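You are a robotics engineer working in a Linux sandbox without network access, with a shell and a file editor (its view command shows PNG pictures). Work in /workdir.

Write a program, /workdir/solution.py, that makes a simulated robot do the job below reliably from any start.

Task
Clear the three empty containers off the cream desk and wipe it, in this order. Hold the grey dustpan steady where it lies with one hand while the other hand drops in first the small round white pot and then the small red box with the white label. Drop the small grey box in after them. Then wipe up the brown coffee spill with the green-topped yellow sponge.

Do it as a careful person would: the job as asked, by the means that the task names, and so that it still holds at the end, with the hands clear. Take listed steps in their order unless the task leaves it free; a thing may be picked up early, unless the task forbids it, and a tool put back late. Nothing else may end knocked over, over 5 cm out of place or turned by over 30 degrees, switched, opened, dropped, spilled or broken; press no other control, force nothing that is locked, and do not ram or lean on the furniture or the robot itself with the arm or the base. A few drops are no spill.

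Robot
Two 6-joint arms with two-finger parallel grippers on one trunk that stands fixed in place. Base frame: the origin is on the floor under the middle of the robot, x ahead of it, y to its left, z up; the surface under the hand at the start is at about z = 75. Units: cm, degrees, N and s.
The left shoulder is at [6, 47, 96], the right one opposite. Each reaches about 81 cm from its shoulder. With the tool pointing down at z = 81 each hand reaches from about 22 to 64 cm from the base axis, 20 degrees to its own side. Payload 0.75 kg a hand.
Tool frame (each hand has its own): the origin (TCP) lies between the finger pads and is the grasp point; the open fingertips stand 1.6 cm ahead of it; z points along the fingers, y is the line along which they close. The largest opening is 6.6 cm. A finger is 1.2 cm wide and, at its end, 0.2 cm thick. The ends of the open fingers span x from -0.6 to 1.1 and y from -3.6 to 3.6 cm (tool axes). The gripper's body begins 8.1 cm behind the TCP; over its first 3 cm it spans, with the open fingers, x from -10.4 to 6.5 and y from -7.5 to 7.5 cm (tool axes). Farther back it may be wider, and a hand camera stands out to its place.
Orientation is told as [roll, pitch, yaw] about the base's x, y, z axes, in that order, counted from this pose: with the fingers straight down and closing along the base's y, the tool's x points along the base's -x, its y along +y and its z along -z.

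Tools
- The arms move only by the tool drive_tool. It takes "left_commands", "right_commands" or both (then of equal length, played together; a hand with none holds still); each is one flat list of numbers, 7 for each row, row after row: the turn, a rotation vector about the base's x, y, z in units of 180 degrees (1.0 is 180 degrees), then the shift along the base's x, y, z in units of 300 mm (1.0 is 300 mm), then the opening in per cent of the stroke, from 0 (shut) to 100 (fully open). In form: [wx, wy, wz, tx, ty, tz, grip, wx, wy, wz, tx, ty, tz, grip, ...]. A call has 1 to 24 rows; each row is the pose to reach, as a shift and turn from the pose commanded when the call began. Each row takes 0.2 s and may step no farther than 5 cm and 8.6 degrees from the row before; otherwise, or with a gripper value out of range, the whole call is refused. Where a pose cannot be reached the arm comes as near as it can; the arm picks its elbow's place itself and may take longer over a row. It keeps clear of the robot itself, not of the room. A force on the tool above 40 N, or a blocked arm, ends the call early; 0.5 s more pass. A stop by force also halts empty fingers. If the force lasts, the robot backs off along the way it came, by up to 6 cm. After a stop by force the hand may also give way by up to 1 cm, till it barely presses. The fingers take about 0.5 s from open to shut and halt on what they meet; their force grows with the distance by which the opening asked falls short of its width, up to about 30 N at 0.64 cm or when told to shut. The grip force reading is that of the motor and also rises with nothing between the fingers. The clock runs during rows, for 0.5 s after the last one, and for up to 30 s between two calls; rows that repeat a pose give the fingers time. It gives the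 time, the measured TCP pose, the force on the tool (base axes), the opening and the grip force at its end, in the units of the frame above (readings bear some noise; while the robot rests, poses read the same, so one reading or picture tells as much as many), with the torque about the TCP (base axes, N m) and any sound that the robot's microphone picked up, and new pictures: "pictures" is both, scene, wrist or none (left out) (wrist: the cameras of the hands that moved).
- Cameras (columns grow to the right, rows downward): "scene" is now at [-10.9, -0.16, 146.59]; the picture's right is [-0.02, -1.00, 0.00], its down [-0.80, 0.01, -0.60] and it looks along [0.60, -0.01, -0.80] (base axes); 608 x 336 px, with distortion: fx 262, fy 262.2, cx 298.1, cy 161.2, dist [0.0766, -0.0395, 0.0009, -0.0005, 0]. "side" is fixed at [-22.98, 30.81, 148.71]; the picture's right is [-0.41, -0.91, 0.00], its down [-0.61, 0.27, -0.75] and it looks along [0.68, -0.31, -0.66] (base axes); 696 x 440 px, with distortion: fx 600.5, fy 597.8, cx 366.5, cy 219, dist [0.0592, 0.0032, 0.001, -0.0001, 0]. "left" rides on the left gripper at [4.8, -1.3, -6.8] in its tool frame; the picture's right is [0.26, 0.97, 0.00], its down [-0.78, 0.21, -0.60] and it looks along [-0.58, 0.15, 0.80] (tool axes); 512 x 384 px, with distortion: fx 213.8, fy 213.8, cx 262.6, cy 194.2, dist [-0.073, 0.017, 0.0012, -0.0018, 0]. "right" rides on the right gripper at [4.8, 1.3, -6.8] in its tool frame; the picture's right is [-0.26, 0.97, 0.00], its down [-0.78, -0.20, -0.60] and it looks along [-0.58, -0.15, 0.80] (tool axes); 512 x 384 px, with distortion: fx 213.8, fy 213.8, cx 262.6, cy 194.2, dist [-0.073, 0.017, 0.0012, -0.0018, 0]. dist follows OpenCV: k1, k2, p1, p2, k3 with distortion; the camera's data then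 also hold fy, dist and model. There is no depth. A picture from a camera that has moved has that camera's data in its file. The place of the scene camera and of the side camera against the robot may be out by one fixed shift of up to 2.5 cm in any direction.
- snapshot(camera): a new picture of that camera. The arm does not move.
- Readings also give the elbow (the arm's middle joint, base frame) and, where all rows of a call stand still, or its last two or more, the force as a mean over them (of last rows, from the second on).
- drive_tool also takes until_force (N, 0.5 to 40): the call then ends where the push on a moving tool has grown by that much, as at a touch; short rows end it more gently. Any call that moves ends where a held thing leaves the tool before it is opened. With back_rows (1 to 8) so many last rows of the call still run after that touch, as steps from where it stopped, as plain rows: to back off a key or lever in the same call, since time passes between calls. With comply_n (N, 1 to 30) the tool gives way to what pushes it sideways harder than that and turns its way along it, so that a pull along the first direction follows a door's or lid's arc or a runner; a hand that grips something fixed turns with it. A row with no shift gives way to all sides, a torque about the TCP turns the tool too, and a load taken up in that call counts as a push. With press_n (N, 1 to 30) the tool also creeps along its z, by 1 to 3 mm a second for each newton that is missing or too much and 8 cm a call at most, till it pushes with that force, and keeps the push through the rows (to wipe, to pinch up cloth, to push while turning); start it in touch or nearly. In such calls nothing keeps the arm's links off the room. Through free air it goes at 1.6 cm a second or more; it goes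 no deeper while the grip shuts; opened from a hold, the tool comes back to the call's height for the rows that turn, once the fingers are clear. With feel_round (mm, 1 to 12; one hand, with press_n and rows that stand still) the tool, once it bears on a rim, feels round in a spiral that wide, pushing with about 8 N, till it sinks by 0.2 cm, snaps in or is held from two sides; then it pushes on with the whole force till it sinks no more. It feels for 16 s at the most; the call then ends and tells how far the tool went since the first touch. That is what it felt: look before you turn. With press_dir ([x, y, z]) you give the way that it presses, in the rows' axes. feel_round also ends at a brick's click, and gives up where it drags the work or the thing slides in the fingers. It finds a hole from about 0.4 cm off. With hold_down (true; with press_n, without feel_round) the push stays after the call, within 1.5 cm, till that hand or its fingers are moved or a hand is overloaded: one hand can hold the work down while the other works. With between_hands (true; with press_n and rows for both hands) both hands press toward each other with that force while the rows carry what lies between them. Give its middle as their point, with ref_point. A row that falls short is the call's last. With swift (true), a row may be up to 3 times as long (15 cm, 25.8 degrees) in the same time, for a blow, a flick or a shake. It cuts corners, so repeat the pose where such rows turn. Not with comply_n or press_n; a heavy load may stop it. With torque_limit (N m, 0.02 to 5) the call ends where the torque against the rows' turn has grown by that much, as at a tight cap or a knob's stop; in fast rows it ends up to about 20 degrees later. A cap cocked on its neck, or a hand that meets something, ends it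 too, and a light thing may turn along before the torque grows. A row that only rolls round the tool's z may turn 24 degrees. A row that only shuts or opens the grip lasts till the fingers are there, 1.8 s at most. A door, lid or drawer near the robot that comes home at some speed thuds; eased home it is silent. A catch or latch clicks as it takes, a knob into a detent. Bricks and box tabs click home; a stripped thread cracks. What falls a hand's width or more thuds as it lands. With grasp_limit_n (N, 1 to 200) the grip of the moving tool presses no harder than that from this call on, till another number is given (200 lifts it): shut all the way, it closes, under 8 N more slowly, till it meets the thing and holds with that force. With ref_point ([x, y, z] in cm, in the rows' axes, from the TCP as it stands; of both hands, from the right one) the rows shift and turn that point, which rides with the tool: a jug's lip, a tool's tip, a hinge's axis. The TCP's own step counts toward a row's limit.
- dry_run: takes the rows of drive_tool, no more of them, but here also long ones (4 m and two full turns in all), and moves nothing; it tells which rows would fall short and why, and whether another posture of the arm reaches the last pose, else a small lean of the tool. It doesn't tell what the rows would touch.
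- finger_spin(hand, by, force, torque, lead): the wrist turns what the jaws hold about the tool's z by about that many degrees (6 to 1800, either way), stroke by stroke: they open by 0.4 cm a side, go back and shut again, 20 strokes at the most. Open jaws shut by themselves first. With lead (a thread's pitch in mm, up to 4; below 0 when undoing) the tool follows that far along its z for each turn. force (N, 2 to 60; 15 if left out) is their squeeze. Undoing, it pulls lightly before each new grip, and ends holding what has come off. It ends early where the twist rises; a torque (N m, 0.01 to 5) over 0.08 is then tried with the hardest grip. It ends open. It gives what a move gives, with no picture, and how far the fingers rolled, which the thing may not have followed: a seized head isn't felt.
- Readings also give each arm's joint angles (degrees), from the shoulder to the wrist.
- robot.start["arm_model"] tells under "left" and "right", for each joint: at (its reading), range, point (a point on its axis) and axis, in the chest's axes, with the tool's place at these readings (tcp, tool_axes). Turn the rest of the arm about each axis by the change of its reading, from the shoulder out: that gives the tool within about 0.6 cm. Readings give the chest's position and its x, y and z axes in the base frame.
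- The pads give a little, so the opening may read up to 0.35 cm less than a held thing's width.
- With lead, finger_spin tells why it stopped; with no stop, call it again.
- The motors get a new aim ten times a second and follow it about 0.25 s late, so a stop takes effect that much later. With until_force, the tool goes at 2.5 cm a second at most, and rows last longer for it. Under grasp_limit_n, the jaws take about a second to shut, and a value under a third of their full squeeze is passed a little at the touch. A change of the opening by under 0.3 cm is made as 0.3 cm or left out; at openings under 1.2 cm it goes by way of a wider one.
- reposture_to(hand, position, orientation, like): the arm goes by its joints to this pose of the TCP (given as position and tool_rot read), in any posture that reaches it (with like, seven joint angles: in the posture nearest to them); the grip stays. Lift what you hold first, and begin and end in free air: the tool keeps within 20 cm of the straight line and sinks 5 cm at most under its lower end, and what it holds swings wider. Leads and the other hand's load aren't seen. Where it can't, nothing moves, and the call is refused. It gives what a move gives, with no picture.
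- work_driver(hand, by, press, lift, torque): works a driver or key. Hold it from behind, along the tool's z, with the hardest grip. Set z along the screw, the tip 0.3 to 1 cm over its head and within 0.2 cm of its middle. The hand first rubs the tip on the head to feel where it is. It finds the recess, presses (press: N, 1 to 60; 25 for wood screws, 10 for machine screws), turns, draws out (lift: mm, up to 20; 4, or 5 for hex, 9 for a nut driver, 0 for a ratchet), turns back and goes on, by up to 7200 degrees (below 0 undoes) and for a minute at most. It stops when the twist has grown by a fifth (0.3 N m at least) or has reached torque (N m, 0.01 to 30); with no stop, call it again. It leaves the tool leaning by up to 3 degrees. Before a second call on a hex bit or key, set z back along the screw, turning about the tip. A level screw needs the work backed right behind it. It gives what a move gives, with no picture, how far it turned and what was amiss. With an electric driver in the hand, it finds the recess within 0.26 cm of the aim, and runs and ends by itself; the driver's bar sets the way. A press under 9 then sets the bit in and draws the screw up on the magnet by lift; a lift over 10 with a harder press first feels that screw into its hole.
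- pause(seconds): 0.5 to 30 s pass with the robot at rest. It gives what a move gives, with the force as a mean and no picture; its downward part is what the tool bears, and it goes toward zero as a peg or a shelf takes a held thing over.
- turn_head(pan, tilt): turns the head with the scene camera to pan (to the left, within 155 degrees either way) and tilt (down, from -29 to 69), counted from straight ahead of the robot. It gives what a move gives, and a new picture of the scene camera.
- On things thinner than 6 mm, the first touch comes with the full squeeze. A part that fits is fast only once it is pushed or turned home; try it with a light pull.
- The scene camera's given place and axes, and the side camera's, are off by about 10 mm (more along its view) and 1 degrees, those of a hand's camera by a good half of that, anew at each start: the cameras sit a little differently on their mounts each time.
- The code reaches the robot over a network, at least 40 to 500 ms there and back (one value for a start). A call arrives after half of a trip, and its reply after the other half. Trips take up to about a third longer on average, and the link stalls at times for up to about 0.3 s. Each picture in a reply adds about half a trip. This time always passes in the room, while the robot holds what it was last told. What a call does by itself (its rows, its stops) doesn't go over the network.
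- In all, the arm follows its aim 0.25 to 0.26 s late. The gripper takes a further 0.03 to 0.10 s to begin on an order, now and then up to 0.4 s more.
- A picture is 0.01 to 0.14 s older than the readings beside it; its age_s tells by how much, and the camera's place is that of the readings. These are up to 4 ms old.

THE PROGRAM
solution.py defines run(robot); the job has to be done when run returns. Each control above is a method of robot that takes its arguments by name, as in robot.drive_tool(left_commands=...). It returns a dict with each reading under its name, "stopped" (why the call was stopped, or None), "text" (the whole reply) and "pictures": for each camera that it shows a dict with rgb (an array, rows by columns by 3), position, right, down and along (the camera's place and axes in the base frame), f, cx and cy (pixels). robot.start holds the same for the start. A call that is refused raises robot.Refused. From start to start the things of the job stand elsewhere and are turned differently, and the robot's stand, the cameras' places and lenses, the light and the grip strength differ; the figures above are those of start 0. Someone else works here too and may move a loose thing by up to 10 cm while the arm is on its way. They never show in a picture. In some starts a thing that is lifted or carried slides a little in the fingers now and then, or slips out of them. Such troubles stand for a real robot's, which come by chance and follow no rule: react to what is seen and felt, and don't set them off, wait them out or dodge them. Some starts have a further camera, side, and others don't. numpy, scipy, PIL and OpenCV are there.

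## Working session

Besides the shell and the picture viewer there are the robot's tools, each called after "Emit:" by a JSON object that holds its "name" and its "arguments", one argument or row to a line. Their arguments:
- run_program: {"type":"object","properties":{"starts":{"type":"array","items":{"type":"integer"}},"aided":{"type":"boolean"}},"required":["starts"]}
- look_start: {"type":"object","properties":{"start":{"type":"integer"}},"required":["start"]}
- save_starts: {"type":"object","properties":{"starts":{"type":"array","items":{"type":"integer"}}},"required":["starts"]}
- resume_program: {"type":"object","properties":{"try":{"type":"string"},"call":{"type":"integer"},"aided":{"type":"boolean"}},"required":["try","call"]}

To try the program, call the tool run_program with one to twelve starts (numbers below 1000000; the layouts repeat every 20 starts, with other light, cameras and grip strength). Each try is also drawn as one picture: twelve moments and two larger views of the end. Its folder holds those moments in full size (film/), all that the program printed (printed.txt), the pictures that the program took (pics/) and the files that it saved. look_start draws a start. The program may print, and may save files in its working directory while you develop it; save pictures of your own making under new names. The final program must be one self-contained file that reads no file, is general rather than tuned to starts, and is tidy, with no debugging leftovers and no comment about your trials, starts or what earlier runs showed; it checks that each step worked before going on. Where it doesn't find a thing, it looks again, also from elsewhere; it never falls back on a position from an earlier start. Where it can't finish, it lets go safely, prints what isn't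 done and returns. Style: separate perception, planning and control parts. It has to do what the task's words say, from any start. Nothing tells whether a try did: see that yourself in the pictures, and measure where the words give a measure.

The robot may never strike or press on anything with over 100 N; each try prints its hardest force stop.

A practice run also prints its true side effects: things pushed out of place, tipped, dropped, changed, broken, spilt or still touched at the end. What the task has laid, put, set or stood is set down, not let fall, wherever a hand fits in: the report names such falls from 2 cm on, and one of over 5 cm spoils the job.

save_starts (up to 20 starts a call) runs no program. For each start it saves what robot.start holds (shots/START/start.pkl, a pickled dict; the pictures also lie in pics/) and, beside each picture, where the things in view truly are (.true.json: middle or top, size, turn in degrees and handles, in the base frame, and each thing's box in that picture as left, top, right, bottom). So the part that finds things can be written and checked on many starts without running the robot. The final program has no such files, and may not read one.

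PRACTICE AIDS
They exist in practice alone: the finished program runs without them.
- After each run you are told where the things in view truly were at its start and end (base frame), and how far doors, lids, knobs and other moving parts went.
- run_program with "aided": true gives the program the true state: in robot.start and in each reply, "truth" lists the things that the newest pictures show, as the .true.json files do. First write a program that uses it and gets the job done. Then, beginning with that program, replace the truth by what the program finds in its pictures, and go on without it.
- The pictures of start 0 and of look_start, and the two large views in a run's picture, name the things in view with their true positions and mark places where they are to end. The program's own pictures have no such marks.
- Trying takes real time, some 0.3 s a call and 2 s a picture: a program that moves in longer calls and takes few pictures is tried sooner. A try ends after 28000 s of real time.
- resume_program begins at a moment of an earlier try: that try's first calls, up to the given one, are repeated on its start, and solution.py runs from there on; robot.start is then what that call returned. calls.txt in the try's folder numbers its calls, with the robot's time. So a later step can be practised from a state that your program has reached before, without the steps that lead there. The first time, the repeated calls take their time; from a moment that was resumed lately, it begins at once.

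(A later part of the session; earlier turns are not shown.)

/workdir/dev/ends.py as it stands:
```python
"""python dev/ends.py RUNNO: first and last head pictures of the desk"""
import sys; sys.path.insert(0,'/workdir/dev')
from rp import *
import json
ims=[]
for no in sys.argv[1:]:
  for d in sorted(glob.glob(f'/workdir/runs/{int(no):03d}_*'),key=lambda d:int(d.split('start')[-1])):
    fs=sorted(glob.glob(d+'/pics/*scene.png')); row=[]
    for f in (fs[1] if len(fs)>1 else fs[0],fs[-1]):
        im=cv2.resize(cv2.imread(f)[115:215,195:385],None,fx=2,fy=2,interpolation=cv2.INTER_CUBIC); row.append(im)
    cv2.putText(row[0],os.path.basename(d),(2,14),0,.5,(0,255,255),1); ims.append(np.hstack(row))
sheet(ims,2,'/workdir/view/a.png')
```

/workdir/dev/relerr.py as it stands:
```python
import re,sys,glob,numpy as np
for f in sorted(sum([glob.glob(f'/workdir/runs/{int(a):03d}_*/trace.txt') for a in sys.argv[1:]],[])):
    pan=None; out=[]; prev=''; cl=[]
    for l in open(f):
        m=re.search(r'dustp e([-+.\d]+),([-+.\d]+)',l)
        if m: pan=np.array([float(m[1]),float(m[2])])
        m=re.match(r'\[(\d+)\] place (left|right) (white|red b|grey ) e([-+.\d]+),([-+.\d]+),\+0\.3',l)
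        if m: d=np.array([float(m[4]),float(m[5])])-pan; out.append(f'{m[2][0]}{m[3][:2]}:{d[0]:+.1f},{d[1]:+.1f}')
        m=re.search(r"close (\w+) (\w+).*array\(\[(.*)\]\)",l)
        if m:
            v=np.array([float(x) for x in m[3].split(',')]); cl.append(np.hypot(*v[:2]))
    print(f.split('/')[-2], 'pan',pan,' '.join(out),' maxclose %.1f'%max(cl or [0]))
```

Emit:
{"name": "run_program", "arguments": {
  "starts": [41,52,63,64,65,67,69,70,71,73],
  "aided": true
}}

```text
start 41: the program ran to its end; ended at 365 s after 185 calls; force stops 0; side effects: none; picture: runs/021_start41/film.png
truly, at the start (base frame, cm): dustpan middle [33.8, -19.6, 78.2], turned 47.0 degrees; tablet pot middle [58.3, 11.1, 77.5], turned 70.0 degrees; spare parts box middle [33.2, 10.7, 75.9], turned -99.0 degrees; washer box middle [65.7, 13.7, 76.0], turned -36.0 degrees; sponge middle [55.0, 20.4, 76.6]; alcohol spray bottle trigger middle [44.7, 35.5, 94.5], turned to -0.0 degrees (shut 0.0, open 20.0); degasser power switch middle [40.0, 49.9, 104.9], turned to -7.0 degrees (shut -7.0, open 7.0); alcohol spray bottle middle [45.2, 38.5, 87.0], turned 80.0 degrees; short stack detector power switch middle [40.0, 49.0, 91.8], turned to -7.0 degrees (shut -7.0, open 7.0); short stack detector zero key middle [40.3, 53.0, 93.6], slid to -0.0 (shut 0.0, open 0.3); short stack detector lamp key middle [40.3, 53.0, 91.4], slid to -0.0 (shut 0.0, open 0.3); short stack pump power switch middle [40.0, 49.0, 78.2], turned to -7.0 degrees (shut -7.0, open 7.0); short stack pump test key middle [40.3, 53.0, 80.0], slid to -0.0 (shut 0.0, open 0.3); short stack pump run key middle [40.3, 53.0, 77.8], slid to -0.0 (shut 0.0, open 0.3); printer power switch middle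 [71.1, 4.5, 119.8], turned to 7.0 degrees (shut -7.0, open 7.0)
truly, at the end (base frame, cm): dustpan middle [33.1, -19.5, 78.2], turned 48.0 degrees; tablet pot middle [31.7, -8.3, 77.9], turned 57.0 degrees; spare parts box middle [41.7, -16.6, 76.3], turned -75.0 degrees; washer box middle [33.0, -13.5, 76.4], turned -57.0 degrees; sponge middle [55.5, 19.6, 76.6]; alcohol spray bottle trigger middle [44.7, 35.5, 94.5], turned to -0.0 degrees (shut 0.0, open 20.0); short stack detector power switch middle [40.0, 49.0, 91.8], turned to -7.0 degrees (shut -7.0, open 7.0); alcohol spray bottle middle [45.2, 38.5, 87.0], turned 80.0 degrees
truly, parts that move: alcohol spray bottle trigger turns from 0 (shut) to 20 (open) degrees: -0 at the start, -0 to -0 on the way, -0 at the end; degasser power switch turns from -7 (shut) to 7 (open) degrees: -7 at the start, -7 to -7 on the way, -7 at the end; short stack detector power switch turns from -7 (shut) to 7 (open) degrees: -7 at the start, -7 to -7 on the way, -7 at the end; short stack detector zero key slides from 0 (shut) to 3 (open) mm: -0 at the start, -0 to -0 on the way, -0 at the end; short stack detector lamp key slides from 0 (shut) to 3 (open) mm: -0 at the start, -0 to -0 on the way, -0 at the end; short stack pump power switch turns from -7 (shut) to 7 (open) degrees: -7 at the start, -7 to -7 on the way, -7 at the end; short stack pump test key slides from 0 (shut) to 3 (open) mm: -0 at the start, -0 to -0 on the way, -0 at the end; short stack pump run key slides from 0 (shut) to 3 (open) mm: -0 at the start, -0 to -0 on the way, -0 at the end
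trouble grey box white pot
belief shifted white pot [ 2.6 -8.   0. ]
Setback: the white pot is not where it was.
let fall at [57.2  5.4 83.8]
Setback: the grey box is not held.
Done.
calls 186 cpu 34

start 52: the program ran to its end; ended at 279 s after 184 calls; force stops 0; side effects: none; picture: runs/021_start52/film.png
truly, at the start (base frame, cm): dustpan middle [41.0, -15.6, 78.2], turned 179.0 degrees; tablet pot middle [52.8, 0.8, 77.5], turned 170.0 degrees; spare parts box middle [43.7, 6.8, 75.9], turned -93.0 degrees; washer box middle [64.1, 12.1, 76.0], turned 19.0 degrees; sponge middle [52.8, 19.9, 76.6]; alcohol spray bottle trigger middle [39.7, 30.5, 94.5], turned to -0.0 degrees (shut 0.0, open 20.0); degasser power switch middle [35.0, 44.9, 104.9], turned to -7.0 degrees (shut -7.0, open 7.0); short stack detector power switch middle [35.0, 44.0, 91.8], turned to -7.0 degrees (shut -7.0, open 7.0); alcohol spray bottle middle [40.2, 33.5, 87.0], turned 80.0 degrees; short stack detector zero key middle [35.3, 48.0, 93.6], slid to -0.0 (shut 0.0, open 0.3); short stack detector lamp key middle [35.3, 48.0, 91.4], slid to -0.0 (shut 0.0, open 0.3); short stack pump power switch middle [35.0, 44.0, 78.2], turned to -7.0 degrees (shut -7.0, open 7.0); short stack pump test key middle [35.3, 48.0, 80.0], slid to -0.0 (shut 0.0, open 0.3); printer power switch middle [66.1, -0.5, 119.8], turned to 7.0 degrees (shut -7.0, open 7.0); desk drawer middle [45.3, -4.5, 61.0], slid to 0.0 (shut 0.0, open 30.0); short stack pump run key middle [35.3, 48.0, 77.8], slid to -0.0 (shut 0.0, open 0.3)
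truly, at the end (base frame, cm): dustpan middle [40.8, -15.3, 78.2], turned 179.0 degrees; tablet pot middle [39.2, -8.7, 77.1], turned 18.0 degrees; spare parts box middle [32.0, -9.1, 76.3], turned -62.0 degrees; washer box middle [34.1, -17.9, 76.4], turned -52.0 degrees; sponge middle [53.5, 20.3, 76.6]; degasser power switch middle [35.0, 44.9, 104.9], turned to -7.0 degrees (shut -7.0, open 7.0); alcohol spray bottle trigger middle [39.7, 30.5, 94.5], turned to -0.0 degrees (shut 0.0, open 20.0); short stack detector power switch middle [35.0, 44.0, 91.8], turned to -7.0 degrees (shut -7.0, open 7.0); short stack detector zero key middle [35.3, 48.0, 93.6], slid to -0.0 (shut 0.0, open 0.3); short stack detector lamp key middle [35.3, 48.0, 91.4], slid to -0.0 (shut 0.0, open 0.3); alcohol spray bottle middle [40.2, 33.5, 87.0], turned 80.0 degrees; short stack detector door middle [36.1, 63.3, 95.1], turned to 0.0 degrees (shut 0.0, open 115.0); computer power key middle [50.9, -49.5, 85.0], slid to -0.0 (shut 0.0, open 0.3); short stack pump power switch middle [35.0, 44.0, 78.2], turned to -7.0 degrees (shut -7.0, open 7.0)
truly, parts that move: alcohol spray bottle trigger turns from 0 (shut) to 20 (open) degrees: -0 at the start, -0 to -0 on the way, -0 at the end; degasser power switch turns from -7 (shut) to 7 (open) degrees: -7 at the start, -7 to -7 on the way, -7 at the end; short stack detector power switch turns from -7 (shut) to 7 (open) degrees: -7 at the start, -7 to -7 on the way, -7 at the end; short stack detector zero key slides from 0 (shut) to 3 (open) mm: -0 at the start, -0 to -0 on the way, -0 at the end; short stack detector lamp key slides from 0 (shut) to 3 (open) mm: -0 at the start, -0 to -0 on the way, -0 at the end; short stack pump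 power switch turns from -7 (shut) to 7 (open) degrees: -7 at the start, -7 to -7 on the way, -7 at the end; short stack pump test key slides from 0 (shut) to 3 (open) mm: -0 at the start, -0 to -0 on the way, -0 at the end; printer power switch turns from -7 (shut) to 7 (open) degrees: 7 at the start, 7 to 7 on the way, 7 at the end
trouble white pot dustpan
belief shifted dustpan [ 6.6 -1.8  0. ]
Setback: the dustpan is not where it was.
let fall at [46.1 -3.9 84.7]
Setback: the white pot is not held.
Done.
calls 185 cpu 30

start 63: the program ran to its end; ended at 274 s after 183 calls; force stops 0; side effects: none; picture: runs/021_start63/film.png
truly, at the start (base frame, cm): dustpan middle [37.2, -5.8, 78.2], turned 176.0 degrees; tablet pot middle [54.8, 12.4, 77.5], turned -176.0 degrees; spare parts box middle [28.1, 15.8, 75.9], turned -88.0 degrees; washer box middle [64.7, 20.6, 76.0], turned -169.0 degrees; sponge middle [54.0, 20.8, 76.6]; alcohol spray bottle trigger middle [39.7, 35.5, 94.5], turned to -0.0 degrees (shut 0.0, open 20.0); degasser power switch middle [35.0, 49.9, 104.9], turned to -7.0 degrees (shut -7.0, open 7.0); alcohol spray bottle middle [40.2, 38.5, 87.0], turned 80.0 degrees; short stack detector power switch middle [35.0, 49.0, 91.8], turned to -7.0 degrees (shut -7.0, open 7.0); short stack detector zero key middle [35.3, 53.0, 93.6], slid to -0.0 (shut 0.0, open 0.3); short stack detector lamp key middle [35.3, 53.0, 91.4], slid to -0.0 (shut 0.0, open 0.3); printer power switch middle [66.1, 4.5, 119.8], turned to 7.0 degrees (shut -7.0, open 7.0); short stack pump power switch middle [35.0, 49.0, 78.2], turned to -7.0 degrees (shut -7.0, open 7.0); short stack pump test key middle [35.3, 53.0, 80.0], slid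 to -0.0 (shut 0.0, open 0.3); desk drawer middle [45.3, 0.5, 61.0], slid to 0.0 (shut 0.0, open 30.0); short stack pump run key middle [35.3, 53.0, 77.8], slid to -0.0 (shut 0.0, open 0.3)
truly, at the end (base frame, cm): dustpan middle [37.0, -5.6, 78.2], turned 176.0 degrees; tablet pot middle [30.1, 1.9, 77.9], turned 164.0 degrees; spare parts box middle [29.4, -8.3, 76.3], turned -63.0 degrees; washer box middle [35.6, -2.5, 76.4], turned 166.0 degrees; sponge middle [55.0, 20.5, 76.6]; alcohol spray bottle trigger middle [39.7, 35.5, 94.5], turned to -0.0 degrees (shut 0.0, open 20.0); short stack detector power switch middle [35.0, 49.0, 91.8], turned to -7.0 degrees (shut -7.0, open 7.0); short stack detector zero key middle [35.3, 53.0, 93.6], slid to -0.0 (shut 0.0, open 0.3); alcohol spray bottle middle [40.2, 38.5, 87.0], turned 80.0 degrees; computer power key middle [50.9, -44.5, 85.0], slid to -0.0 (shut 0.0, open 0.3); short stack pump power switch middle [35.0, 49.0, 78.2], turned to -7.0 degrees (shut -7.0, open 7.0); short stack detector door middle [36.1, 68.3, 95.1], turned to 0.0 degrees (shut 0.0, open 115.0)
truly, parts that move: alcohol spray bottle trigger turns from 0 (shut) to 20 (open) degrees: -0 at the start, -0 to -0 on the way, -0 at the end; degasser power switch turns from -7 (shut) to 7 (open) degrees: -7 at the start, -7 to -7 on the way, -7 at the end; short stack detector power switch turns from -7 (shut) to 7 (open) degrees: -7 at the start, -7 to -7 on the way, -7 at the end; short stack detector zero key slides from 0 (shut) to 3 (open) mm: -0 at the start, -0 to -0 on the way, -0 at the end; short stack detector lamp key slides from 0 (shut) to 3 (open) mm: -0 at the start, -0 to -0 on the way, -0 at the end; printer power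 switch turns from -7 (shut) to 7 (open) degrees: 7 at the start, 7 to 7 on the way, 7 at the end; short stack pump power switch turns from -7 (shut) to 7 (open) degrees: -7 at the start, -7 to -7 on the way, -7 at the end; short stack pump test key slides from 0 (shut) to 3 (open) mm: -0 at the start, -0 to -0 on the way, -0 at the end
trouble red box dustpan
belief shifted dustpan [-8.1 -2.1  0. ]
Setback: the dustpan is not where it was.
let fall at [29.3  9.2 88.2]
Setback: the red box is not held.
Done.
calls 184 cpu 35

start 64: the program ran to its end; ended at 307 s after 186 calls; force stops 0; side effects: none; picture: runs/021_start64/film.png
truly, at the start (base frame, cm): dustpan middle [34.8, -13.9, 78.2], turned -11.0 degrees; tablet pot middle [47.7, 8.1, 77.5], turned -10.0 degrees; spare parts box middle [37.9, 8.4, 75.9], turned 4.0 degrees; washer box middle [58.9, 1.9, 76.0], turned 18.0 degrees; sponge middle [43.8, 20.6, 76.6]; alcohol spray bottle trigger middle [34.7, 30.5, 94.5], turned to -0.0 degrees (shut 0.0, open 20.0); alcohol spray bottle middle [35.2, 33.5, 87.0], turned 80.0 degrees; degasser power switch middle [30.0, 44.9, 104.9], turned to -7.0 degrees (shut -7.0, open 7.0); short stack detector power switch middle [30.0, 44.0, 91.8], turned to -7.0 degrees (shut -7.0, open 7.0); printer power switch middle [61.1, -0.5, 119.8], turned to 7.0 degrees (shut -7.0, open 7.0); short stack detector zero key middle [30.3, 48.0, 93.6], slid to -0.0 (shut 0.0, open 0.3); short stack detector lamp key middle [30.3, 48.0, 91.4], slid to -0.0 (shut 0.0, open 0.3); short stack pump power switch middle [30.0, 44.0, 78.2], turned to -7.0 degrees (shut -7.0, open 7.0); printer paper tray middle [70.3, 11.5, 117.4], slid to 0.0 (shut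 0.0, open 17.0); spare parts box middle [70.0, -9.5, 118.5], turned -90.0 degrees; short stack pump test key middle [30.3, 48.0, 80.0], slid to -0.0 (shut 0.0, open 0.3)
truly, at the end (base frame, cm): dustpan middle [34.8, -13.9, 78.2], turned -11.0 degrees; tablet pot middle [41.2, -7.5, 77.1], turned -66.0 degrees; spare parts box middle [42.6, -14.9, 76.3], turned -71.0 degrees; washer box middle [36.0, -20.2, 76.4], turned 99.0 degrees; sponge middle [43.5, 19.9, 76.6]; alcohol spray bottle trigger middle [34.7, 30.5, 94.5], turned to -0.0 degrees (shut 0.0, open 20.0); short stack detector power switch middle [30.0, 44.0, 91.8], turned to -7.0 degrees (shut -7.0, open 7.0); short stack detector zero key middle [30.3, 48.0, 93.6], slid to -0.0 (shut 0.0, open 0.3); short stack detector lamp key middle [30.3, 48.0, 91.4], slid to -0.0 (shut 0.0, open 0.3); alcohol spray bottle middle [35.2, 33.5, 87.0], turned 80.0 degrees; short stack detector door middle [31.1, 63.3, 95.1], turned to 0.0 degrees (shut 0.0, open 115.0); computer power key middle [45.9, -49.5, 85.0], slid to -0.0 (shut 0.0, open 0.3); short stack pump test key middle [30.3, 48.0, 80.0], slid to -0.0 (shut 0.0, open 0.3); short stack pump power switch middle [30.0, 44.0, 78.2], turned to -7.0 degrees (shut -7.0, open 7.0); short stack pump run key middle [30.3, 48.0, 77.8], slid to -0.0 (shut 0.0, open 0.3); spare leak tray middle [54.1, 53.0, 110.9], turned -129.0 degrees
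truly, parts that move: alcohol spray bottle trigger turns from 0 (shut) to 20 (open) degrees: -0 at the start, -0 to -0 on the way, -0 at the end; degasser power switch turns from -7 (shut) to 7 (open) degrees: -7 at the start, -7 to -7 on the way, -7 at the end; short stack detector power switch turns from -7 (shut) to 7 (open) degrees: -7 at the start, -7 to -7 on the way, -7 at the end; printer power switch turns from -7 (shut) to 7 (open) degrees: 7 at the start, 7 to 7 on the way, 7 at the end; short stack detector zero key slides from 0 (shut) to 3 (open) mm: -0 at the start, -0 to -0 on the way, -0 at the end; short stack detector lamp key slides from 0 (shut) to 3 (open) mm: -0 at the start, -0 to -0 on the way, -0 at the end; short stack pump power switch turns from -7 (shut) to 7 (open) degrees: -7 at the start, -7 to -7 on the way, -7 at the end; printer paper tray slides from 0 (shut) to 170 (open) mm: 0 at the start, 0 to 0 on the way, 0 at the end
trouble white pot sponge
let fall at [47.1  5.2 87.8]
Setback: the white pot is not held.
belief shifted sponge [ 5.5 -5.6  0. ]
Setback: the sponge is not where it was.
Done.
calls 187 cpu 33

start 65: the program ran to its end; ended at 298 s after 175 calls; force stops 0; side effects: none; picture: runs/021_start65/film.png
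truly, at the start (base frame, cm): dustpan middle [37.3, -16.6, 78.2], turned 169.0 degrees; tablet pot middle [41.1, 11.1, 77.5], turned -72.0 degrees; spare parts box middle [22.9, 8.1, 75.9], turned 103.0 degrees; washer box middle [52.4, 3.4, 76.0], turned -106.0 degrees; sponge middle [50.8, 12.9, 76.6]; alcohol spray bottle trigger middle [34.7, 30.5, 94.5], turned to -0.0 degrees (shut 0.0, open 20.0); degasser power switch middle [30.0, 44.9, 104.9], turned to -7.0 degrees (shut -7.0, open 7.0); alcohol spray bottle middle [35.2, 33.5, 87.0], turned 80.0 degrees; short stack detector power switch middle [30.0, 44.0, 91.8], turned to -7.0 degrees (shut -7.0, open 7.0); short stack detector zero key middle [30.3, 48.0, 93.6], slid to -0.0 (shut 0.0, open 0.3); short stack detector lamp key middle [30.3, 48.0, 91.4], slid to -0.0 (shut 0.0, open 0.3); printer power switch middle [61.1, -0.5, 119.8], turned to 7.0 degrees (shut -7.0, open 7.0); short stack pump power switch middle [30.0, 44.0, 78.2], turned to -7.0 degrees (shut -7.0, open 7.0); spare leak tray middle [54.1, 53.0, 110.9], turned -129.0 degrees; printer paper tray middle [70.3, 11.5, 117.4], slid to 0.0 (shut 0.0, open 17.0); short stack pump test key middle [30.3, 48.0, 80.0], slid to -0.0 (shut 0.0, open 0.3)
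truly, at the end (base frame, cm): dustpan middle [37.0, -16.6, 78.2], turned 169.0 degrees; tablet pot middle [32.6, -7.1, 77.9], turned -143.0 degrees; spare parts box middle [29.5, -15.2, 76.3], turned 97.0 degrees; washer box middle [34.8, -16.1, 76.4], turned -174.0 degrees; sponge middle [51.2, 11.9, 76.6]; alcohol spray bottle trigger middle [34.7, 30.5, 94.5], turned to -0.0 degrees (shut 0.0, open 20.0); short stack detector power switch middle [30.0, 44.0, 91.8], turned to -7.0 degrees (shut -7.0, open 7.0); alcohol spray bottle middle [35.2, 33.5, 87.0], turned 80.0 degrees; short stack detector door middle [31.1, 63.3, 95.1], turned to 0.0 degrees (shut 0.0, open 115.0); computer power key middle [45.9, -49.5, 85.0], slid to -0.0 (shut 0.0, open 0.3); short stack pump power switch middle [30.0, 44.0, 78.2], turned to -7.0 degrees (shut -7.0, open 7.0); spare leak tray middle [54.1, 53.0, 110.9], turned -129.0 degrees
truly, parts that move: alcohol spray bottle trigger turns from 0 (shut) to 20 (open) degrees: -0 at the start, -0 to -0 on the way, -0 at the end; degasser power switch turns from -7 (shut) to 7 (open) degrees: -7 at the start, -7 to -7 on the way, -7 at the end; short stack detector power switch turns from -7 (shut) to 7 (open) degrees: -7 at the start, -7 to -7 on the way, -7 at the end; short stack detector zero key slides from 0 (shut) to 3 (open) mm: -0 at the start, -0 to -0 on the way, -0 at the end; short stack detector lamp key slides from 0 (shut) to 3 (open) mm: -0 at the start, -0 to -0 on the way, -0 at the end; printer power switch turns from -7 (shut) to 7 (open) degrees: 7 at the start, 7 to 7 on the way, 7 at the end; short stack pump power switch turns from -7 (shut) to 7 (open) degrees: -7 at the start, -7 to -7 on the way, -7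 at the end; printer paper tray slides from 0 (shut) to 170 (open) mm: 0 at the start, 0 to 0 on the way, 0 at the end
trouble sponge sponge
belief shifted sponge [4.7 7.8 0. ]
Setback: the sponge is not where it was.
let fall at [43.5 16.5 80. ]
Setback: the sponge is not held.
Done.
calls 176 cpu 25

start 67: the program ran to its end; ended at 325 s after 194 calls; force stops 0; side effects: none; picture: runs/021_start67/film.png
truly, at the start (base frame, cm): dustpan middle [39.8, -16.0, 78.2], turned -8.0 degrees; tablet pot middle [45.6, 7.5, 77.5], turned 93.0 degrees; spare parts box middle [34.1, 3.6, 75.9], turned -112.0 degrees; washer box middle [51.9, 6.0, 76.0], turned 171.0 degrees; sponge middle [49.9, 21.1, 76.6]; alcohol spray bottle trigger middle [34.7, 30.5, 94.5], turned to -0.0 degrees (shut 0.0, open 20.0); degasser power switch middle [30.0, 44.9, 104.9], turned to -7.0 degrees (shut -7.0, open 7.0); alcohol spray bottle middle [35.2, 33.5, 87.0], turned 80.0 degrees; short stack detector power switch middle [30.0, 44.0, 91.8], turned to -7.0 degrees (shut -7.0, open 7.0); short stack detector zero key middle [30.3, 48.0, 93.6], slid to -0.0 (shut 0.0, open 0.3); printer power switch middle [61.1, -0.5, 119.8], turned to 7.0 degrees (shut -7.0, open 7.0); short stack detector lamp key middle [30.3, 48.0, 91.4], slid to -0.0 (shut 0.0, open 0.3); short stack pump power switch middle [30.0, 44.0, 78.2], turned to -7.0 degrees (shut -7.0, open 7.0); printer paper tray middle [70.3, 11.5, 117.4], slid to 0.0 (shut 0.0, open 17.0); spare parts box middle [70.0, -9.5, 118.5], turned -90.0 degrees; short stack pump test key middle [30.3, 48.0, 80.0], slid to -0.0 (shut 0.0, open 0.3)
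truly, at the end (base frame, cm): dustpan middle [39.7, -15.9, 78.2], turned -8.0 degrees; tablet pot middle [48.8, -8.4, 77.9], turned 36.0 degrees; spare parts box middle [42.3, -9.7, 76.3], turned -45.0 degrees; washer box middle [46.0, -20.1, 76.4], turned 101.0 degrees; sponge middle [50.6, 20.5, 76.6]; alcohol spray bottle trigger middle [34.7, 30.5, 94.5], turned to -0.0 degrees (shut 0.0, open 20.0); short stack detector power switch middle [30.0, 44.0, 91.8], turned to -7.0 degrees (shut -7.0, open 7.0); short stack detector lamp key middle [30.3, 48.0, 91.4], slid to -0.0 (shut 0.0, open 0.3); alcohol spray bottle middle [35.2, 33.5, 87.0], turned 80.0 degrees; short stack detector door middle [31.0, 63.3, 95.1], turned to 0.0 degrees (shut 0.0, open 115.0); computer power key middle [45.9, -49.5, 85.0], slid to -0.0 (shut 0.0, open 0.3); short stack pump power switch middle [30.0, 44.0, 78.2], turned to -7.0 degrees (shut -7.0, open 7.0); spare leak tray middle [54.1, 53.0, 110.9], turned -129.0 degrees
truly, parts that move: alcohol spray bottle trigger turns from 0 (shut) to 20 (open) degrees: -0 at the start, -0 to -0 on the way, -0 at the end; degasser power switch turns from -7 (shut) to 7 (open) degrees: -7 at the start, -7 to -7 on the way, -7 at the end; short stack detector power switch turns from -7 (shut) to 7 (open) degrees: -7 at the start, -7 to -7 on the way, -7 at the end; short stack detector zero key slides from 0 (shut) to 3 (open) mm: -0 at the start, -0 to -0 on the way, -0 at the end; printer power switch turns from -7 (shut) to 7 (open) degrees: 7 at the start, 7 to 7 on the way, 7 at the end; short stack detector lamp key slides from 0 (shut) to 3 (open) mm: -0 at the start, -0 to -0 on the way, -0 at the end; short stack pump power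 switch turns from -7 (shut) to 7 (open) degrees: -7 at the start, -7 to -7 on the way, -7 at the end; printer paper tray slides from 0 (shut) to 170 (open) mm: 0 at the start, 0 to 0 on the way, 0 at the end
trouble red box grey box
Setback: the white pot is not where it was.
let fall at [37.7 -1.6 87.8]
Setback: the red box is not held.
belief shifted grey box [-1.8 -4.6  0. ]
Setback: the grey box is not where it was.
Done.
calls 195 cpu 38

start 69: the program ran to its end; ended at 295 s after 181 calls; force stops 0; side effects: none; picture: runs/021_start69/film.png
truly, at the start (base frame, cm): dustpan middle [37.8, -14.3, 78.2], turned -161.0 degrees; tablet pot middle [37.3, 9.0, 77.5], turned 169.0 degrees; spare parts box middle [24.4, 8.6, 75.9], turned -157.0 degrees; washer box middle [58.8, 9.9, 76.0], turned 147.0 degrees; sponge middle [48.8, 16.2, 76.6]; alcohol spray bottle trigger middle [34.7, 30.5, 94.5], turned to -0.0 degrees (shut 0.0, open 20.0); alcohol spray bottle middle [35.2, 33.5, 87.0], turned 80.0 degrees; short stack detector power switch middle [30.0, 44.0, 91.8], turned to -7.0 degrees (shut -7.0, open 7.0); short stack detector zero key middle [30.3, 48.0, 93.6], slid to -0.0 (shut 0.0, open 0.3); short stack detector lamp key middle [30.3, 48.0, 91.4], slid to -0.0 (shut 0.0, open 0.3); printer power switch middle [61.1, -0.5, 119.8], turned to 7.0 degrees (shut -7.0, open 7.0); short stack pump power switch middle [30.0, 44.0, 78.2], turned to -7.0 degrees (shut -7.0, open 7.0); printer paper tray middle [70.3, 11.5, 117.4], slid to 0.0 (shut 0.0, open 17.0); short stack pump test key middle [30.3, 48.0, 80.0], slid to -0.0 (shut 0.0, open 0.3); spare leak tray middle [54.1, 53.0, 110.9], turned -129.0 degrees; short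 stack pump run key middle [30.3, 48.0, 77.8], slid to -0.0 (shut 0.0, open 0.3)
truly, at the end (base frame, cm): dustpan middle [37.5, -14.0, 78.2], turned -162.0 degrees; tablet pot middle [31.2, -6.9, 77.9], turned 103.0 degrees; spare parts box middle [28.4, -16.3, 76.3], turned -70.0 degrees; washer box middle [33.8, -11.0, 76.4], turned 134.0 degrees; sponge middle [49.5, 15.5, 76.6]; alcohol spray bottle trigger middle [34.7, 30.5, 94.5], turned to -0.0 degrees (shut 0.0, open 20.0); short stack detector power switch middle [30.0, 44.0, 91.8], turned to -7.0 degrees (shut -7.0, open 7.0); short stack detector lamp key middle [30.3, 48.0, 91.4], slid to -0.0 (shut 0.0, open 0.3); alcohol spray bottle middle [35.2, 33.5, 87.0], turned 80.0 degrees; short stack detector door middle [31.1, 63.3, 95.1], turned to 0.0 degrees (shut 0.0, open 115.0); computer power key middle [45.9, -49.5, 85.0], slid to -0.0 (shut 0.0, open 0.3); short stack pump power switch middle [30.0, 44.0, 78.2], turned to -7.0 degrees (shut -7.0, open 7.0); spare leak tray middle [54.1, 53.0, 110.9], turned -129.0 degrees
truly, parts that move: alcohol spray bottle trigger turns from 0 (shut) to 20 (open) degrees: -0 at the start, -0 to -0 on the way, -0 at the end; short stack detector power switch turns from -7 (shut) to 7 (open) degrees: -7 at the start, -7 to -7 on the way, -7 at the end; short stack detector zero key slides from 0 (shut) to 3 (open) mm: -0 at the start, -0 to -0 on the way, -0 at the end; short stack detector lamp key slides from 0 (shut) to 3 (open) mm: -0 at the start, -0 to -0 on the way, -0 at the end; printer power switch turns from -7 (shut) to 7 (open) degrees: 7 at the start, 7 to 7 on the way, 7 at the end; short stack pump power switch turns from -7 (shut) to 7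 (open) degrees: -7 at the start, -7 to -7 on the way, -7 at the end; printer paper tray slides from 0 (shut) to 170 (open) mm: 0 at the start, 0 to 0 on the way, 0 at the end; short stack pump test key slides from 0 (shut) to 3 (open) mm: -0 at the start, -0 to -0 on the way, -0 at the end
trouble grey box dustpan
belief shifted dustpan [5.7 1.1 0. ]
Setback: the dustpan is not where it was.
let fall at [56.9  9.1 84. ]
Setback: the grey box is not held.
Done.
calls 182 cpu 33

start 70: the program ran to its end; ended at 313 s after 182 calls; force stops 0; side effects: none; picture: runs/021_start70/film.png
truly, at the start (base frame, cm): dustpan middle [37.0, -22.2, 78.2], turned -10.0 degrees; tablet pot middle [53.0, 6.1, 77.5], turned -151.0 degrees; spare parts box middle [35.9, 2.5, 75.9], turned 4.0 degrees; washer box middle [44.8, 5.0, 76.0], turned 122.0 degrees; sponge middle [56.3, 15.8, 76.6]; alcohol spray bottle trigger middle [39.7, 30.5, 94.5], turned to -0.0 degrees (shut 0.0, open 20.0); alcohol spray bottle middle [40.2, 33.5, 87.0], turned 80.0 degrees; short stack detector power switch middle [35.0, 44.0, 91.8], turned to -7.0 degrees (shut -7.0, open 7.0); degasser power switch middle [35.0, 44.9, 104.9], turned to -7.0 degrees (shut -7.0, open 7.0); short stack detector zero key middle [35.3, 48.0, 93.6], slid to -0.0 (shut 0.0, open 0.3); short stack detector lamp key middle [35.3, 48.0, 91.4], slid to -0.0 (shut 0.0, open 0.3); short stack pump power switch middle [35.0, 44.0, 78.2], turned to -7.0 degrees (shut -7.0, open 7.0); short stack pump test key middle [35.3, 48.0, 80.0], slid to -0.0 (shut 0.0, open 0.3); short stack pump run key middle [35.3, 48.0, 77.8], slid to -0.0 (shut 0.0, open 0.3); printer power switch middle [66.1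, -0.5, 119.8], turned to 7.0 degrees (shut -7.0, open 7.0); spare leak tray middle [59.1, 53.0, 110.9], turned -129.0 degrees
truly, at the end (base frame, cm): dustpan middle [36.8, -22.6, 78.2], turned -9.0 degrees; tablet pot middle [39.0, -29.0, 77.1], turned 138.0 degrees; spare parts box middle [43.9, -23.5, 76.3], turned 12.0 degrees; washer box middle [41.9, -16.8, 76.4], turned 133.0 degrees; sponge middle [57.1, 15.6, 76.6]; degasser power switch middle [35.0, 44.9, 104.9], turned to -7.0 degrees (shut -7.0, open 7.0); alcohol spray bottle trigger middle [39.7, 30.5, 94.5], turned to -0.0 degrees (shut 0.0, open 20.0); short stack detector power switch middle [35.0, 44.0, 91.8], turned to -7.0 degrees (shut -7.0, open 7.0); alcohol spray bottle middle [40.2, 33.5, 87.0], turned 80.0 degrees; short stack detector door middle [36.1, 63.3, 95.1], turned to 0.0 degrees (shut 0.0, open 115.0); computer power key middle [50.9, -49.5, 85.0], slid to -0.0 (shut 0.0, open 0.3); short stack pump power switch middle [35.0, 44.0, 78.2], turned to -7.0 degrees (shut -7.0, open 7.0)
truly, parts that move: alcohol spray bottle trigger turns from 0 (shut) to 20 (open) degrees: -0 at the start, -0 to -0 on the way, -0 at the end; short stack detector power switch turns from -7 (shut) to 7 (open) degrees: -7 at the start, -7 to -7 on the way, -7 at the end; degasser power switch turns from -7 (shut) to 7 (open) degrees: -7 at the start, -7 to -7 on the way, -7 at the end; short stack detector zero key slides from 0 (shut) to 3 (open) mm: -0 at the start, -0 to -0 on the way, -0 at the end; short stack detector lamp key slides from 0 (shut) to 3 (open) mm: -0 at the start, -0 to -0 on the way, -0 at the end; short stack pump power switch turns from -7 (shut) to 7 (open) degrees: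 -7 at the start, -7 to -7 on the way, -7 at the end; short stack pump test key slides from 0 (shut) to 3 (open) mm: -0 at the start, -0 to -0 on the way, -0 at the end; short stack pump run key slides from 0 (shut) to 3 (open) mm: -0 at the start, -0 to -0 on the way, -0 at the end
trouble white pot grey box
let fall at [51.1  0.3 84.2]
Setback: the white pot is not held.
belief shifted grey box [-3.5  3.2  0. ]
Setback: the grey box is not where it was.
Done.
calls 183 cpu 32

start 71: the program ran to its end; ended at 295 s after 193 calls; force stops 0; side effects: none; picture: runs/021_start71/film.png
truly, at the start (base frame, cm): dustpan middle [44.2, -14.3, 78.2], turned 169.0 degrees; tablet pot middle [45.7, 8.4, 77.5], turned -32.0 degrees; spare parts box middle [38.3, 10.7, 75.9], turned -128.0 degrees; washer box middle [62.4, 24.0, 76.0], turned 104.0 degrees; sponge middle [52.5, 25.5, 76.6]; alcohol spray bottle trigger middle [39.7, 35.5, 94.5], turned to -0.0 degrees (shut 0.0, open 20.0); degasser power switch middle [35.0, 49.9, 104.9], turned to -7.0 degrees (shut -7.0, open 7.0); short stack detector power switch middle [35.0, 49.0, 91.8], turned to -7.0 degrees (shut -7.0, open 7.0); alcohol spray bottle middle [40.2, 38.5, 87.0], turned 80.0 degrees; short stack detector zero key middle [35.3, 53.0, 93.6], slid to -0.0 (shut 0.0, open 0.3); short stack detector lamp key middle [35.3, 53.0, 91.4], slid to -0.0 (shut 0.0, open 0.3); short stack pump power switch middle [35.0, 49.0, 78.2], turned to -7.0 degrees (shut -7.0, open 7.0); spare leak tray middle [59.1, 58.0, 110.9], turned -129.0 degrees; short stack pump test key middle [35.3, 53.0, 80.0], slid to -0.0 (shut 0.0, open 0.3); printer power switch middle [66.1, 4.5, 119.8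], turned to 7.0 degrees (shut -7.0, open 7.0); short stack pump run key middle [35.3, 53.0, 77.8], slid to -0.0 (shut 0.0, open 0.3)
truly, at the end (base frame, cm): dustpan middle [44.2, -14.0, 78.2], turned 168.0 degrees; tablet pot middle [37.0, -5.2, 77.1], turned 89.0 degrees; spare parts box middle [35.2, -17.0, 76.3], turned -51.0 degrees; washer box middle [41.2, -10.3, 76.4], turned 35.0 degrees; sponge middle [53.4, 25.6, 76.6]; alcohol spray bottle trigger middle [39.7, 35.5, 94.5], turned to -0.0 degrees (shut 0.0, open 20.0); alcohol spray bottle middle [40.2, 38.5, 87.0], turned 80.0 degrees; computer power key middle [50.9, -44.5, 85.0], slid to -0.0 (shut 0.0, open 0.3); short stack detector door middle [36.1, 68.3, 95.1], turned to 0.0 degrees (shut 0.0, open 115.0)
truly, parts that move: alcohol spray bottle trigger turns from 0 (shut) to 20 (open) degrees: -0 at the start, -0 to -0 on the way, -0 at the end; degasser power switch turns from -7 (shut) to 7 (open) degrees: -7 at the start, -7 to -7 on the way, -7 at the end; short stack detector power switch turns from -7 (shut) to 7 (open) degrees: -7 at the start, -7 to -7 on the way, -7 at the end; short stack detector zero key slides from 0 (shut) to 3 (open) mm: -0 at the start, -0 to -0 on the way, -0 at the end; short stack detector lamp key slides from 0 (shut) to 3 (open) mm: -0 at the start, -0 to -0 on the way, -0 at the end; short stack pump power switch turns from -7 (shut) to 7 (open) degrees: -7 at the start, -7 to -7 on the way, -7 at the end; short stack pump test key slides from 0 (shut) to 3 (open) mm: -0 at the start, -0 to -0 on the way, -0 at the end; printer power switch turns from -7 (shut) to 7 (open) degrees: 7 at the start, 7 to 7 on the way, 7 at the end
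trouble white pot red box
let fall at [45.5  6.2 87.9]
Setback: the white pot is not held.
Setback: the white pot is not where it was.
belief shifted red box [-4.6  2.4  0. ]
Setback: the red box is not where it was.
Done.
calls 194 cpu 31

start 73: the program ran to its end; ended at 277 s after 182 calls; force stops 0; side effects: none; picture: runs/021_start73/film.png
truly, at the start (base frame, cm): dustpan middle [34.3, -16.9, 78.2], turned -27.0 degrees; tablet pot middle [50.4, 7.4, 77.5], turned 109.0 degrees; spare parts box middle [32.4, 7.2, 75.9], turned 47.0 degrees; washer box middle [57.4, 10.1, 76.0], turned 111.0 degrees; sponge middle [45.1, 16.0, 76.6]; alcohol spray bottle trigger middle [34.7, 30.5, 94.5], turned to -0.0 degrees (shut 0.0, open 20.0); alcohol spray bottle middle [35.2, 33.5, 87.0], turned 80.0 degrees; degasser power switch middle [30.0, 44.9, 104.9], turned to -7.0 degrees (shut -7.0, open 7.0); short stack detector power switch middle [30.0, 44.0, 91.8], turned to -7.0 degrees (shut -7.0, open 7.0); printer power switch middle [61.1, -0.5, 119.8], turned to 7.0 degrees (shut -7.0, open 7.0); short stack detector zero key middle [30.3, 48.0, 93.6], slid to -0.0 (shut 0.0, open 0.3); short stack detector lamp key middle [30.3, 48.0, 91.4], slid to -0.0 (shut 0.0, open 0.3); printer paper tray middle [70.3, 11.5, 117.4], slid to 0.0 (shut 0.0, open 17.0); spare parts box middle [70.0, -9.5, 118.5], turned -90.0 degrees; short stack pump power switch middle [30.0, 44.0, 78.2], turned to -7.0 degrees (shut -7.0, open 7.0); paper pack middle [73.3, 11.5, 117.4], turned -90.0 degrees
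truly, at the end (base frame, cm): dustpan middle [34.4, -17.1, 78.2], turned -27.0 degrees; tablet pot middle [38.3, -10.5, 77.0], turned -176.0 degrees; spare parts box middle [42.9, -15.6, 76.3], turned 130.0 degrees; washer box middle [36.0, -17.1, 76.4], turned 22.0 degrees; sponge middle [45.7, 15.7, 76.6]; alcohol spray bottle trigger middle [34.7, 30.5, 94.5], turned to -0.0 degrees (shut 0.0, open 20.0); short stack detector power switch middle [30.0, 44.0, 91.8], turned to -7.0 degrees (shut -7.0, open 7.0); short stack detector lamp key middle [30.3, 48.0, 91.4], slid to -0.0 (shut 0.0, open 0.3); alcohol spray bottle middle [35.2, 33.5, 87.0], turned 80.0 degrees; short stack detector door middle [31.0, 63.3, 95.1], turned to 0.0 degrees (shut 0.0, open 115.0); computer power key middle [45.9, -49.5, 85.0], slid to -0.0 (shut 0.0, open 0.3); short stack pump test key middle [30.3, 48.0, 80.0], slid to -0.0 (shut 0.0, open 0.3); short stack pump power switch middle [30.0, 44.0, 78.2], turned to -7.0 degrees (shut -7.0, open 7.0); spare leak tray middle [54.1, 53.0, 110.9], turned -129.0 degrees
truly, parts that move: alcohol spray bottle trigger turns from 0 (shut) to 20 (open) degrees: -0 at the start, -0 to -0 on the way, -0 at the end; degasser power switch turns from -7 (shut) to 7 (open) degrees: -7 at the start, -7 to -7 on the way, -7 at the end; short stack detector power switch turns from -7 (shut) to 7 (open) degrees: -7 at the start, -7 to -7 on the way, -7 at the end; printer power switch turns from -7 (shut) to 7 (open) degrees: 7 at the start, 7 to 7 on the way, 7 at the end; short stack detector zero key slides from 0 (shut) to 3 (open) mm: -0 at the start, -0 to -0 on the way, -0 at the end; short stack detector lamp key slides from 0 (shut)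 to 3 (open) mm: -0 at the start, -0 to -0 on the way, -0 at the end; printer paper tray slides from 0 (shut) to 170 (open) mm: 0 at the start, 0 to 0 on the way, 0 at the end; short stack pump power switch turns from -7 (shut) to 7 (open) degrees: -7 at the start, -7 to -7 on the way, -7 at the end
trouble white pot red box
let fall at [50.3  5.9 87.6]
Setback: the white pot is not held.
belief shifted red box [-3.8  2.5  0. ]
Setback: the red box is not where it was.
Done.
calls 183 cpu 30
```

```bash
cd /workdir && export OMP_NUM_THREADS=1 OPENBLAS_NUM_THREADS=1; python dev/trace.py 21; for s in 67 71; do grep -n "^\[.*white\|Setback\|let fall" runs/021_start$s/trace.txt | cut -c1-150 | head -14; done; python dev/relerr.py 21; python dev/ends.py 21
```

```text
diverged: []
26:[23] BA 2.0s white e+0.4,-0.1,+0.0,+0 | grey  e+0.6,-0.1,+0.0,+0 | spong e+0.4,+0.0,+0.0,+0 | red b e+0.4,-0.2,+0.0,+0 | dustp e+0.5,-0.3,+0.0,+0
43:[42] close left white pot ('white e+0.5,+0.2,+0.1,+0', 'vs exp', array([0.04, 0.27, 0.05]), 0.0)
48:[47] close left white pot None
49:Setback: the white pot is not where it was.
51:[49] place scene white e+1.9,-0.0,-0.0,+0 s0.56 c0.52  
53:[51] close left white pot ('white e+0.5,+0.3,+0.1,+0', 'vs exp', array([-1.47,  0.32,  0.1 ]), 0.0)
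58:[56] close left white pot ('white e+0.2,+0.3,+0.2,+0', 'vs exp', array([-0.2 , -0.  ,  0.08]), 0.0)
74:[72] place left white e+0.7,-1.0,+0.3,+0 s0.60 c1.00  
90:let fall at [37.7 -1.6 87.8]
92:Setback: the red box is not held.
133:Setback: the grey box is not where it was.
11:[5] place scene white e-1.7,-0.6,-0.0,+0 s0.79 c1.00  
22:[23] BA 1.8s white e+0.5,+0.0,+0.0,+0 | grey  e+0.7,+0.1,+0.0,+1 | spong e+0.6,+0.1,+0.0,+0 | dustp e+0.7,-0.1,+0.0,+0 | red b e+0.6,+0.0,+0.0,-0
27:[23] BA 1.7s white e+0.4,-0.0,+0.0,+0 | grey  e+0.5,+0.0,+0.0,+1 | spong e+0.5,+0.0,+0.0,+0 | dustp e+0.6,-0.2,+0.0,+0 | red b e+0.5,+0.0,+0.0,-0
32:[23] BA 1.7s white e+0.5,-0.0,+0.0,+0 | grey  e+0.6,+0.0,+0.0,+1 | spong e+0.5,+0.1,+0.0,+0 | dustp e+0.6,-0.2,+0.0,+0 | red b e+0.5,+0.0,+0.0,-0
49:[42] close left white pot ('white e+0.6,-0.1,-0.0,+0', 'vs exp', array([ 0.11, -0.03, -0.04]), 0.0)
54:[47] close left white pot ('white e+0.6,-0.1,-0.0,+0', 'vs exp', array([0.03, 0.  , 0.03]), 0.0)
63:let fall at [45.5  6.2 87.9]
65:Setback: the white pot is not held.
67:[58] place scene white e-0.1,-0.2,-0.0,+0 s0.94 c0.82  
73:[69] close left white pot None
74:[69] place left white e+0.6,-0.2,-0.0,+0 s0.61 c0.89 (5.0, 3.4, 3.4) 
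75:Setback: the white pot is not where it was.
80:[79] place left white e+0.5,-0.2,-0.0,+0 s0.86 c1.00 (5.0, 3.4, 3.4) 
82:[81] close left white pot ('white e+0.6,-0.2,+0.2,+0', 'vs exp', array([0.1 , 0.05, 0.2 ]), 1.2)
021_start41 pan [-0.3 -0.1] lwh:+0.3,+0.0 lre:-0.1,+0.3 lgr:+0.4,+0.1  maxclose 1.4
021_start52 pan [-0.4 -0.7] lwh:-0.5,+1.2 lre:+0.0,-0.2 lgr:-0.2,-0.7  maxclose 1.1
021_start63 pan [ 0.1 -0.1] lwh:-0.2,-0.1 lre:-0.1,-0.2 lgr:+0.2,-0.3  maxclose 0.6
021_start64 pan [ 0.2 -0.5] lwh:+0.2,-0.2 lre:+0.0,-0.3 rgr:+0.1,+0.0  maxclose 0.9
021_start65 pan [ 0.6 -0.4] lwh:-0.2,+0.4 lre:+0.1,+0.2 rgr:+0.6,-0.2  maxclose 0.5
021_start67 pan [ 0.5 -0.3] lwh:+0.2,-0.7 lre:+1.6,-1.3 rgr:+0.0,+0.0  maxclose 1.5
021_start69 pan [0.8 0. ] lwh:-0.6,+0.2 lre:+0.0,+0.1 lgr:-0.4,+0.3  maxclose 0.7
021_start70 pan [-0.2 -0.1] rwh:+0.2,+0.1 rre:+0.2,-0.1 rgr:+0.2,-0.1  maxclose 0.2
021_start71 pan [ 0.6 -0.2] lwh:-0.1,-0.1 lre:+0.1,+0.1 lgr:+0.1,+0.1  maxclose 0.3
021_start73 pan [0.5 0.1] lwh:-0.1,+0.0 lre:+0.6,+0.2 lgr:+0.4,-0.1  maxclose 0.4
```

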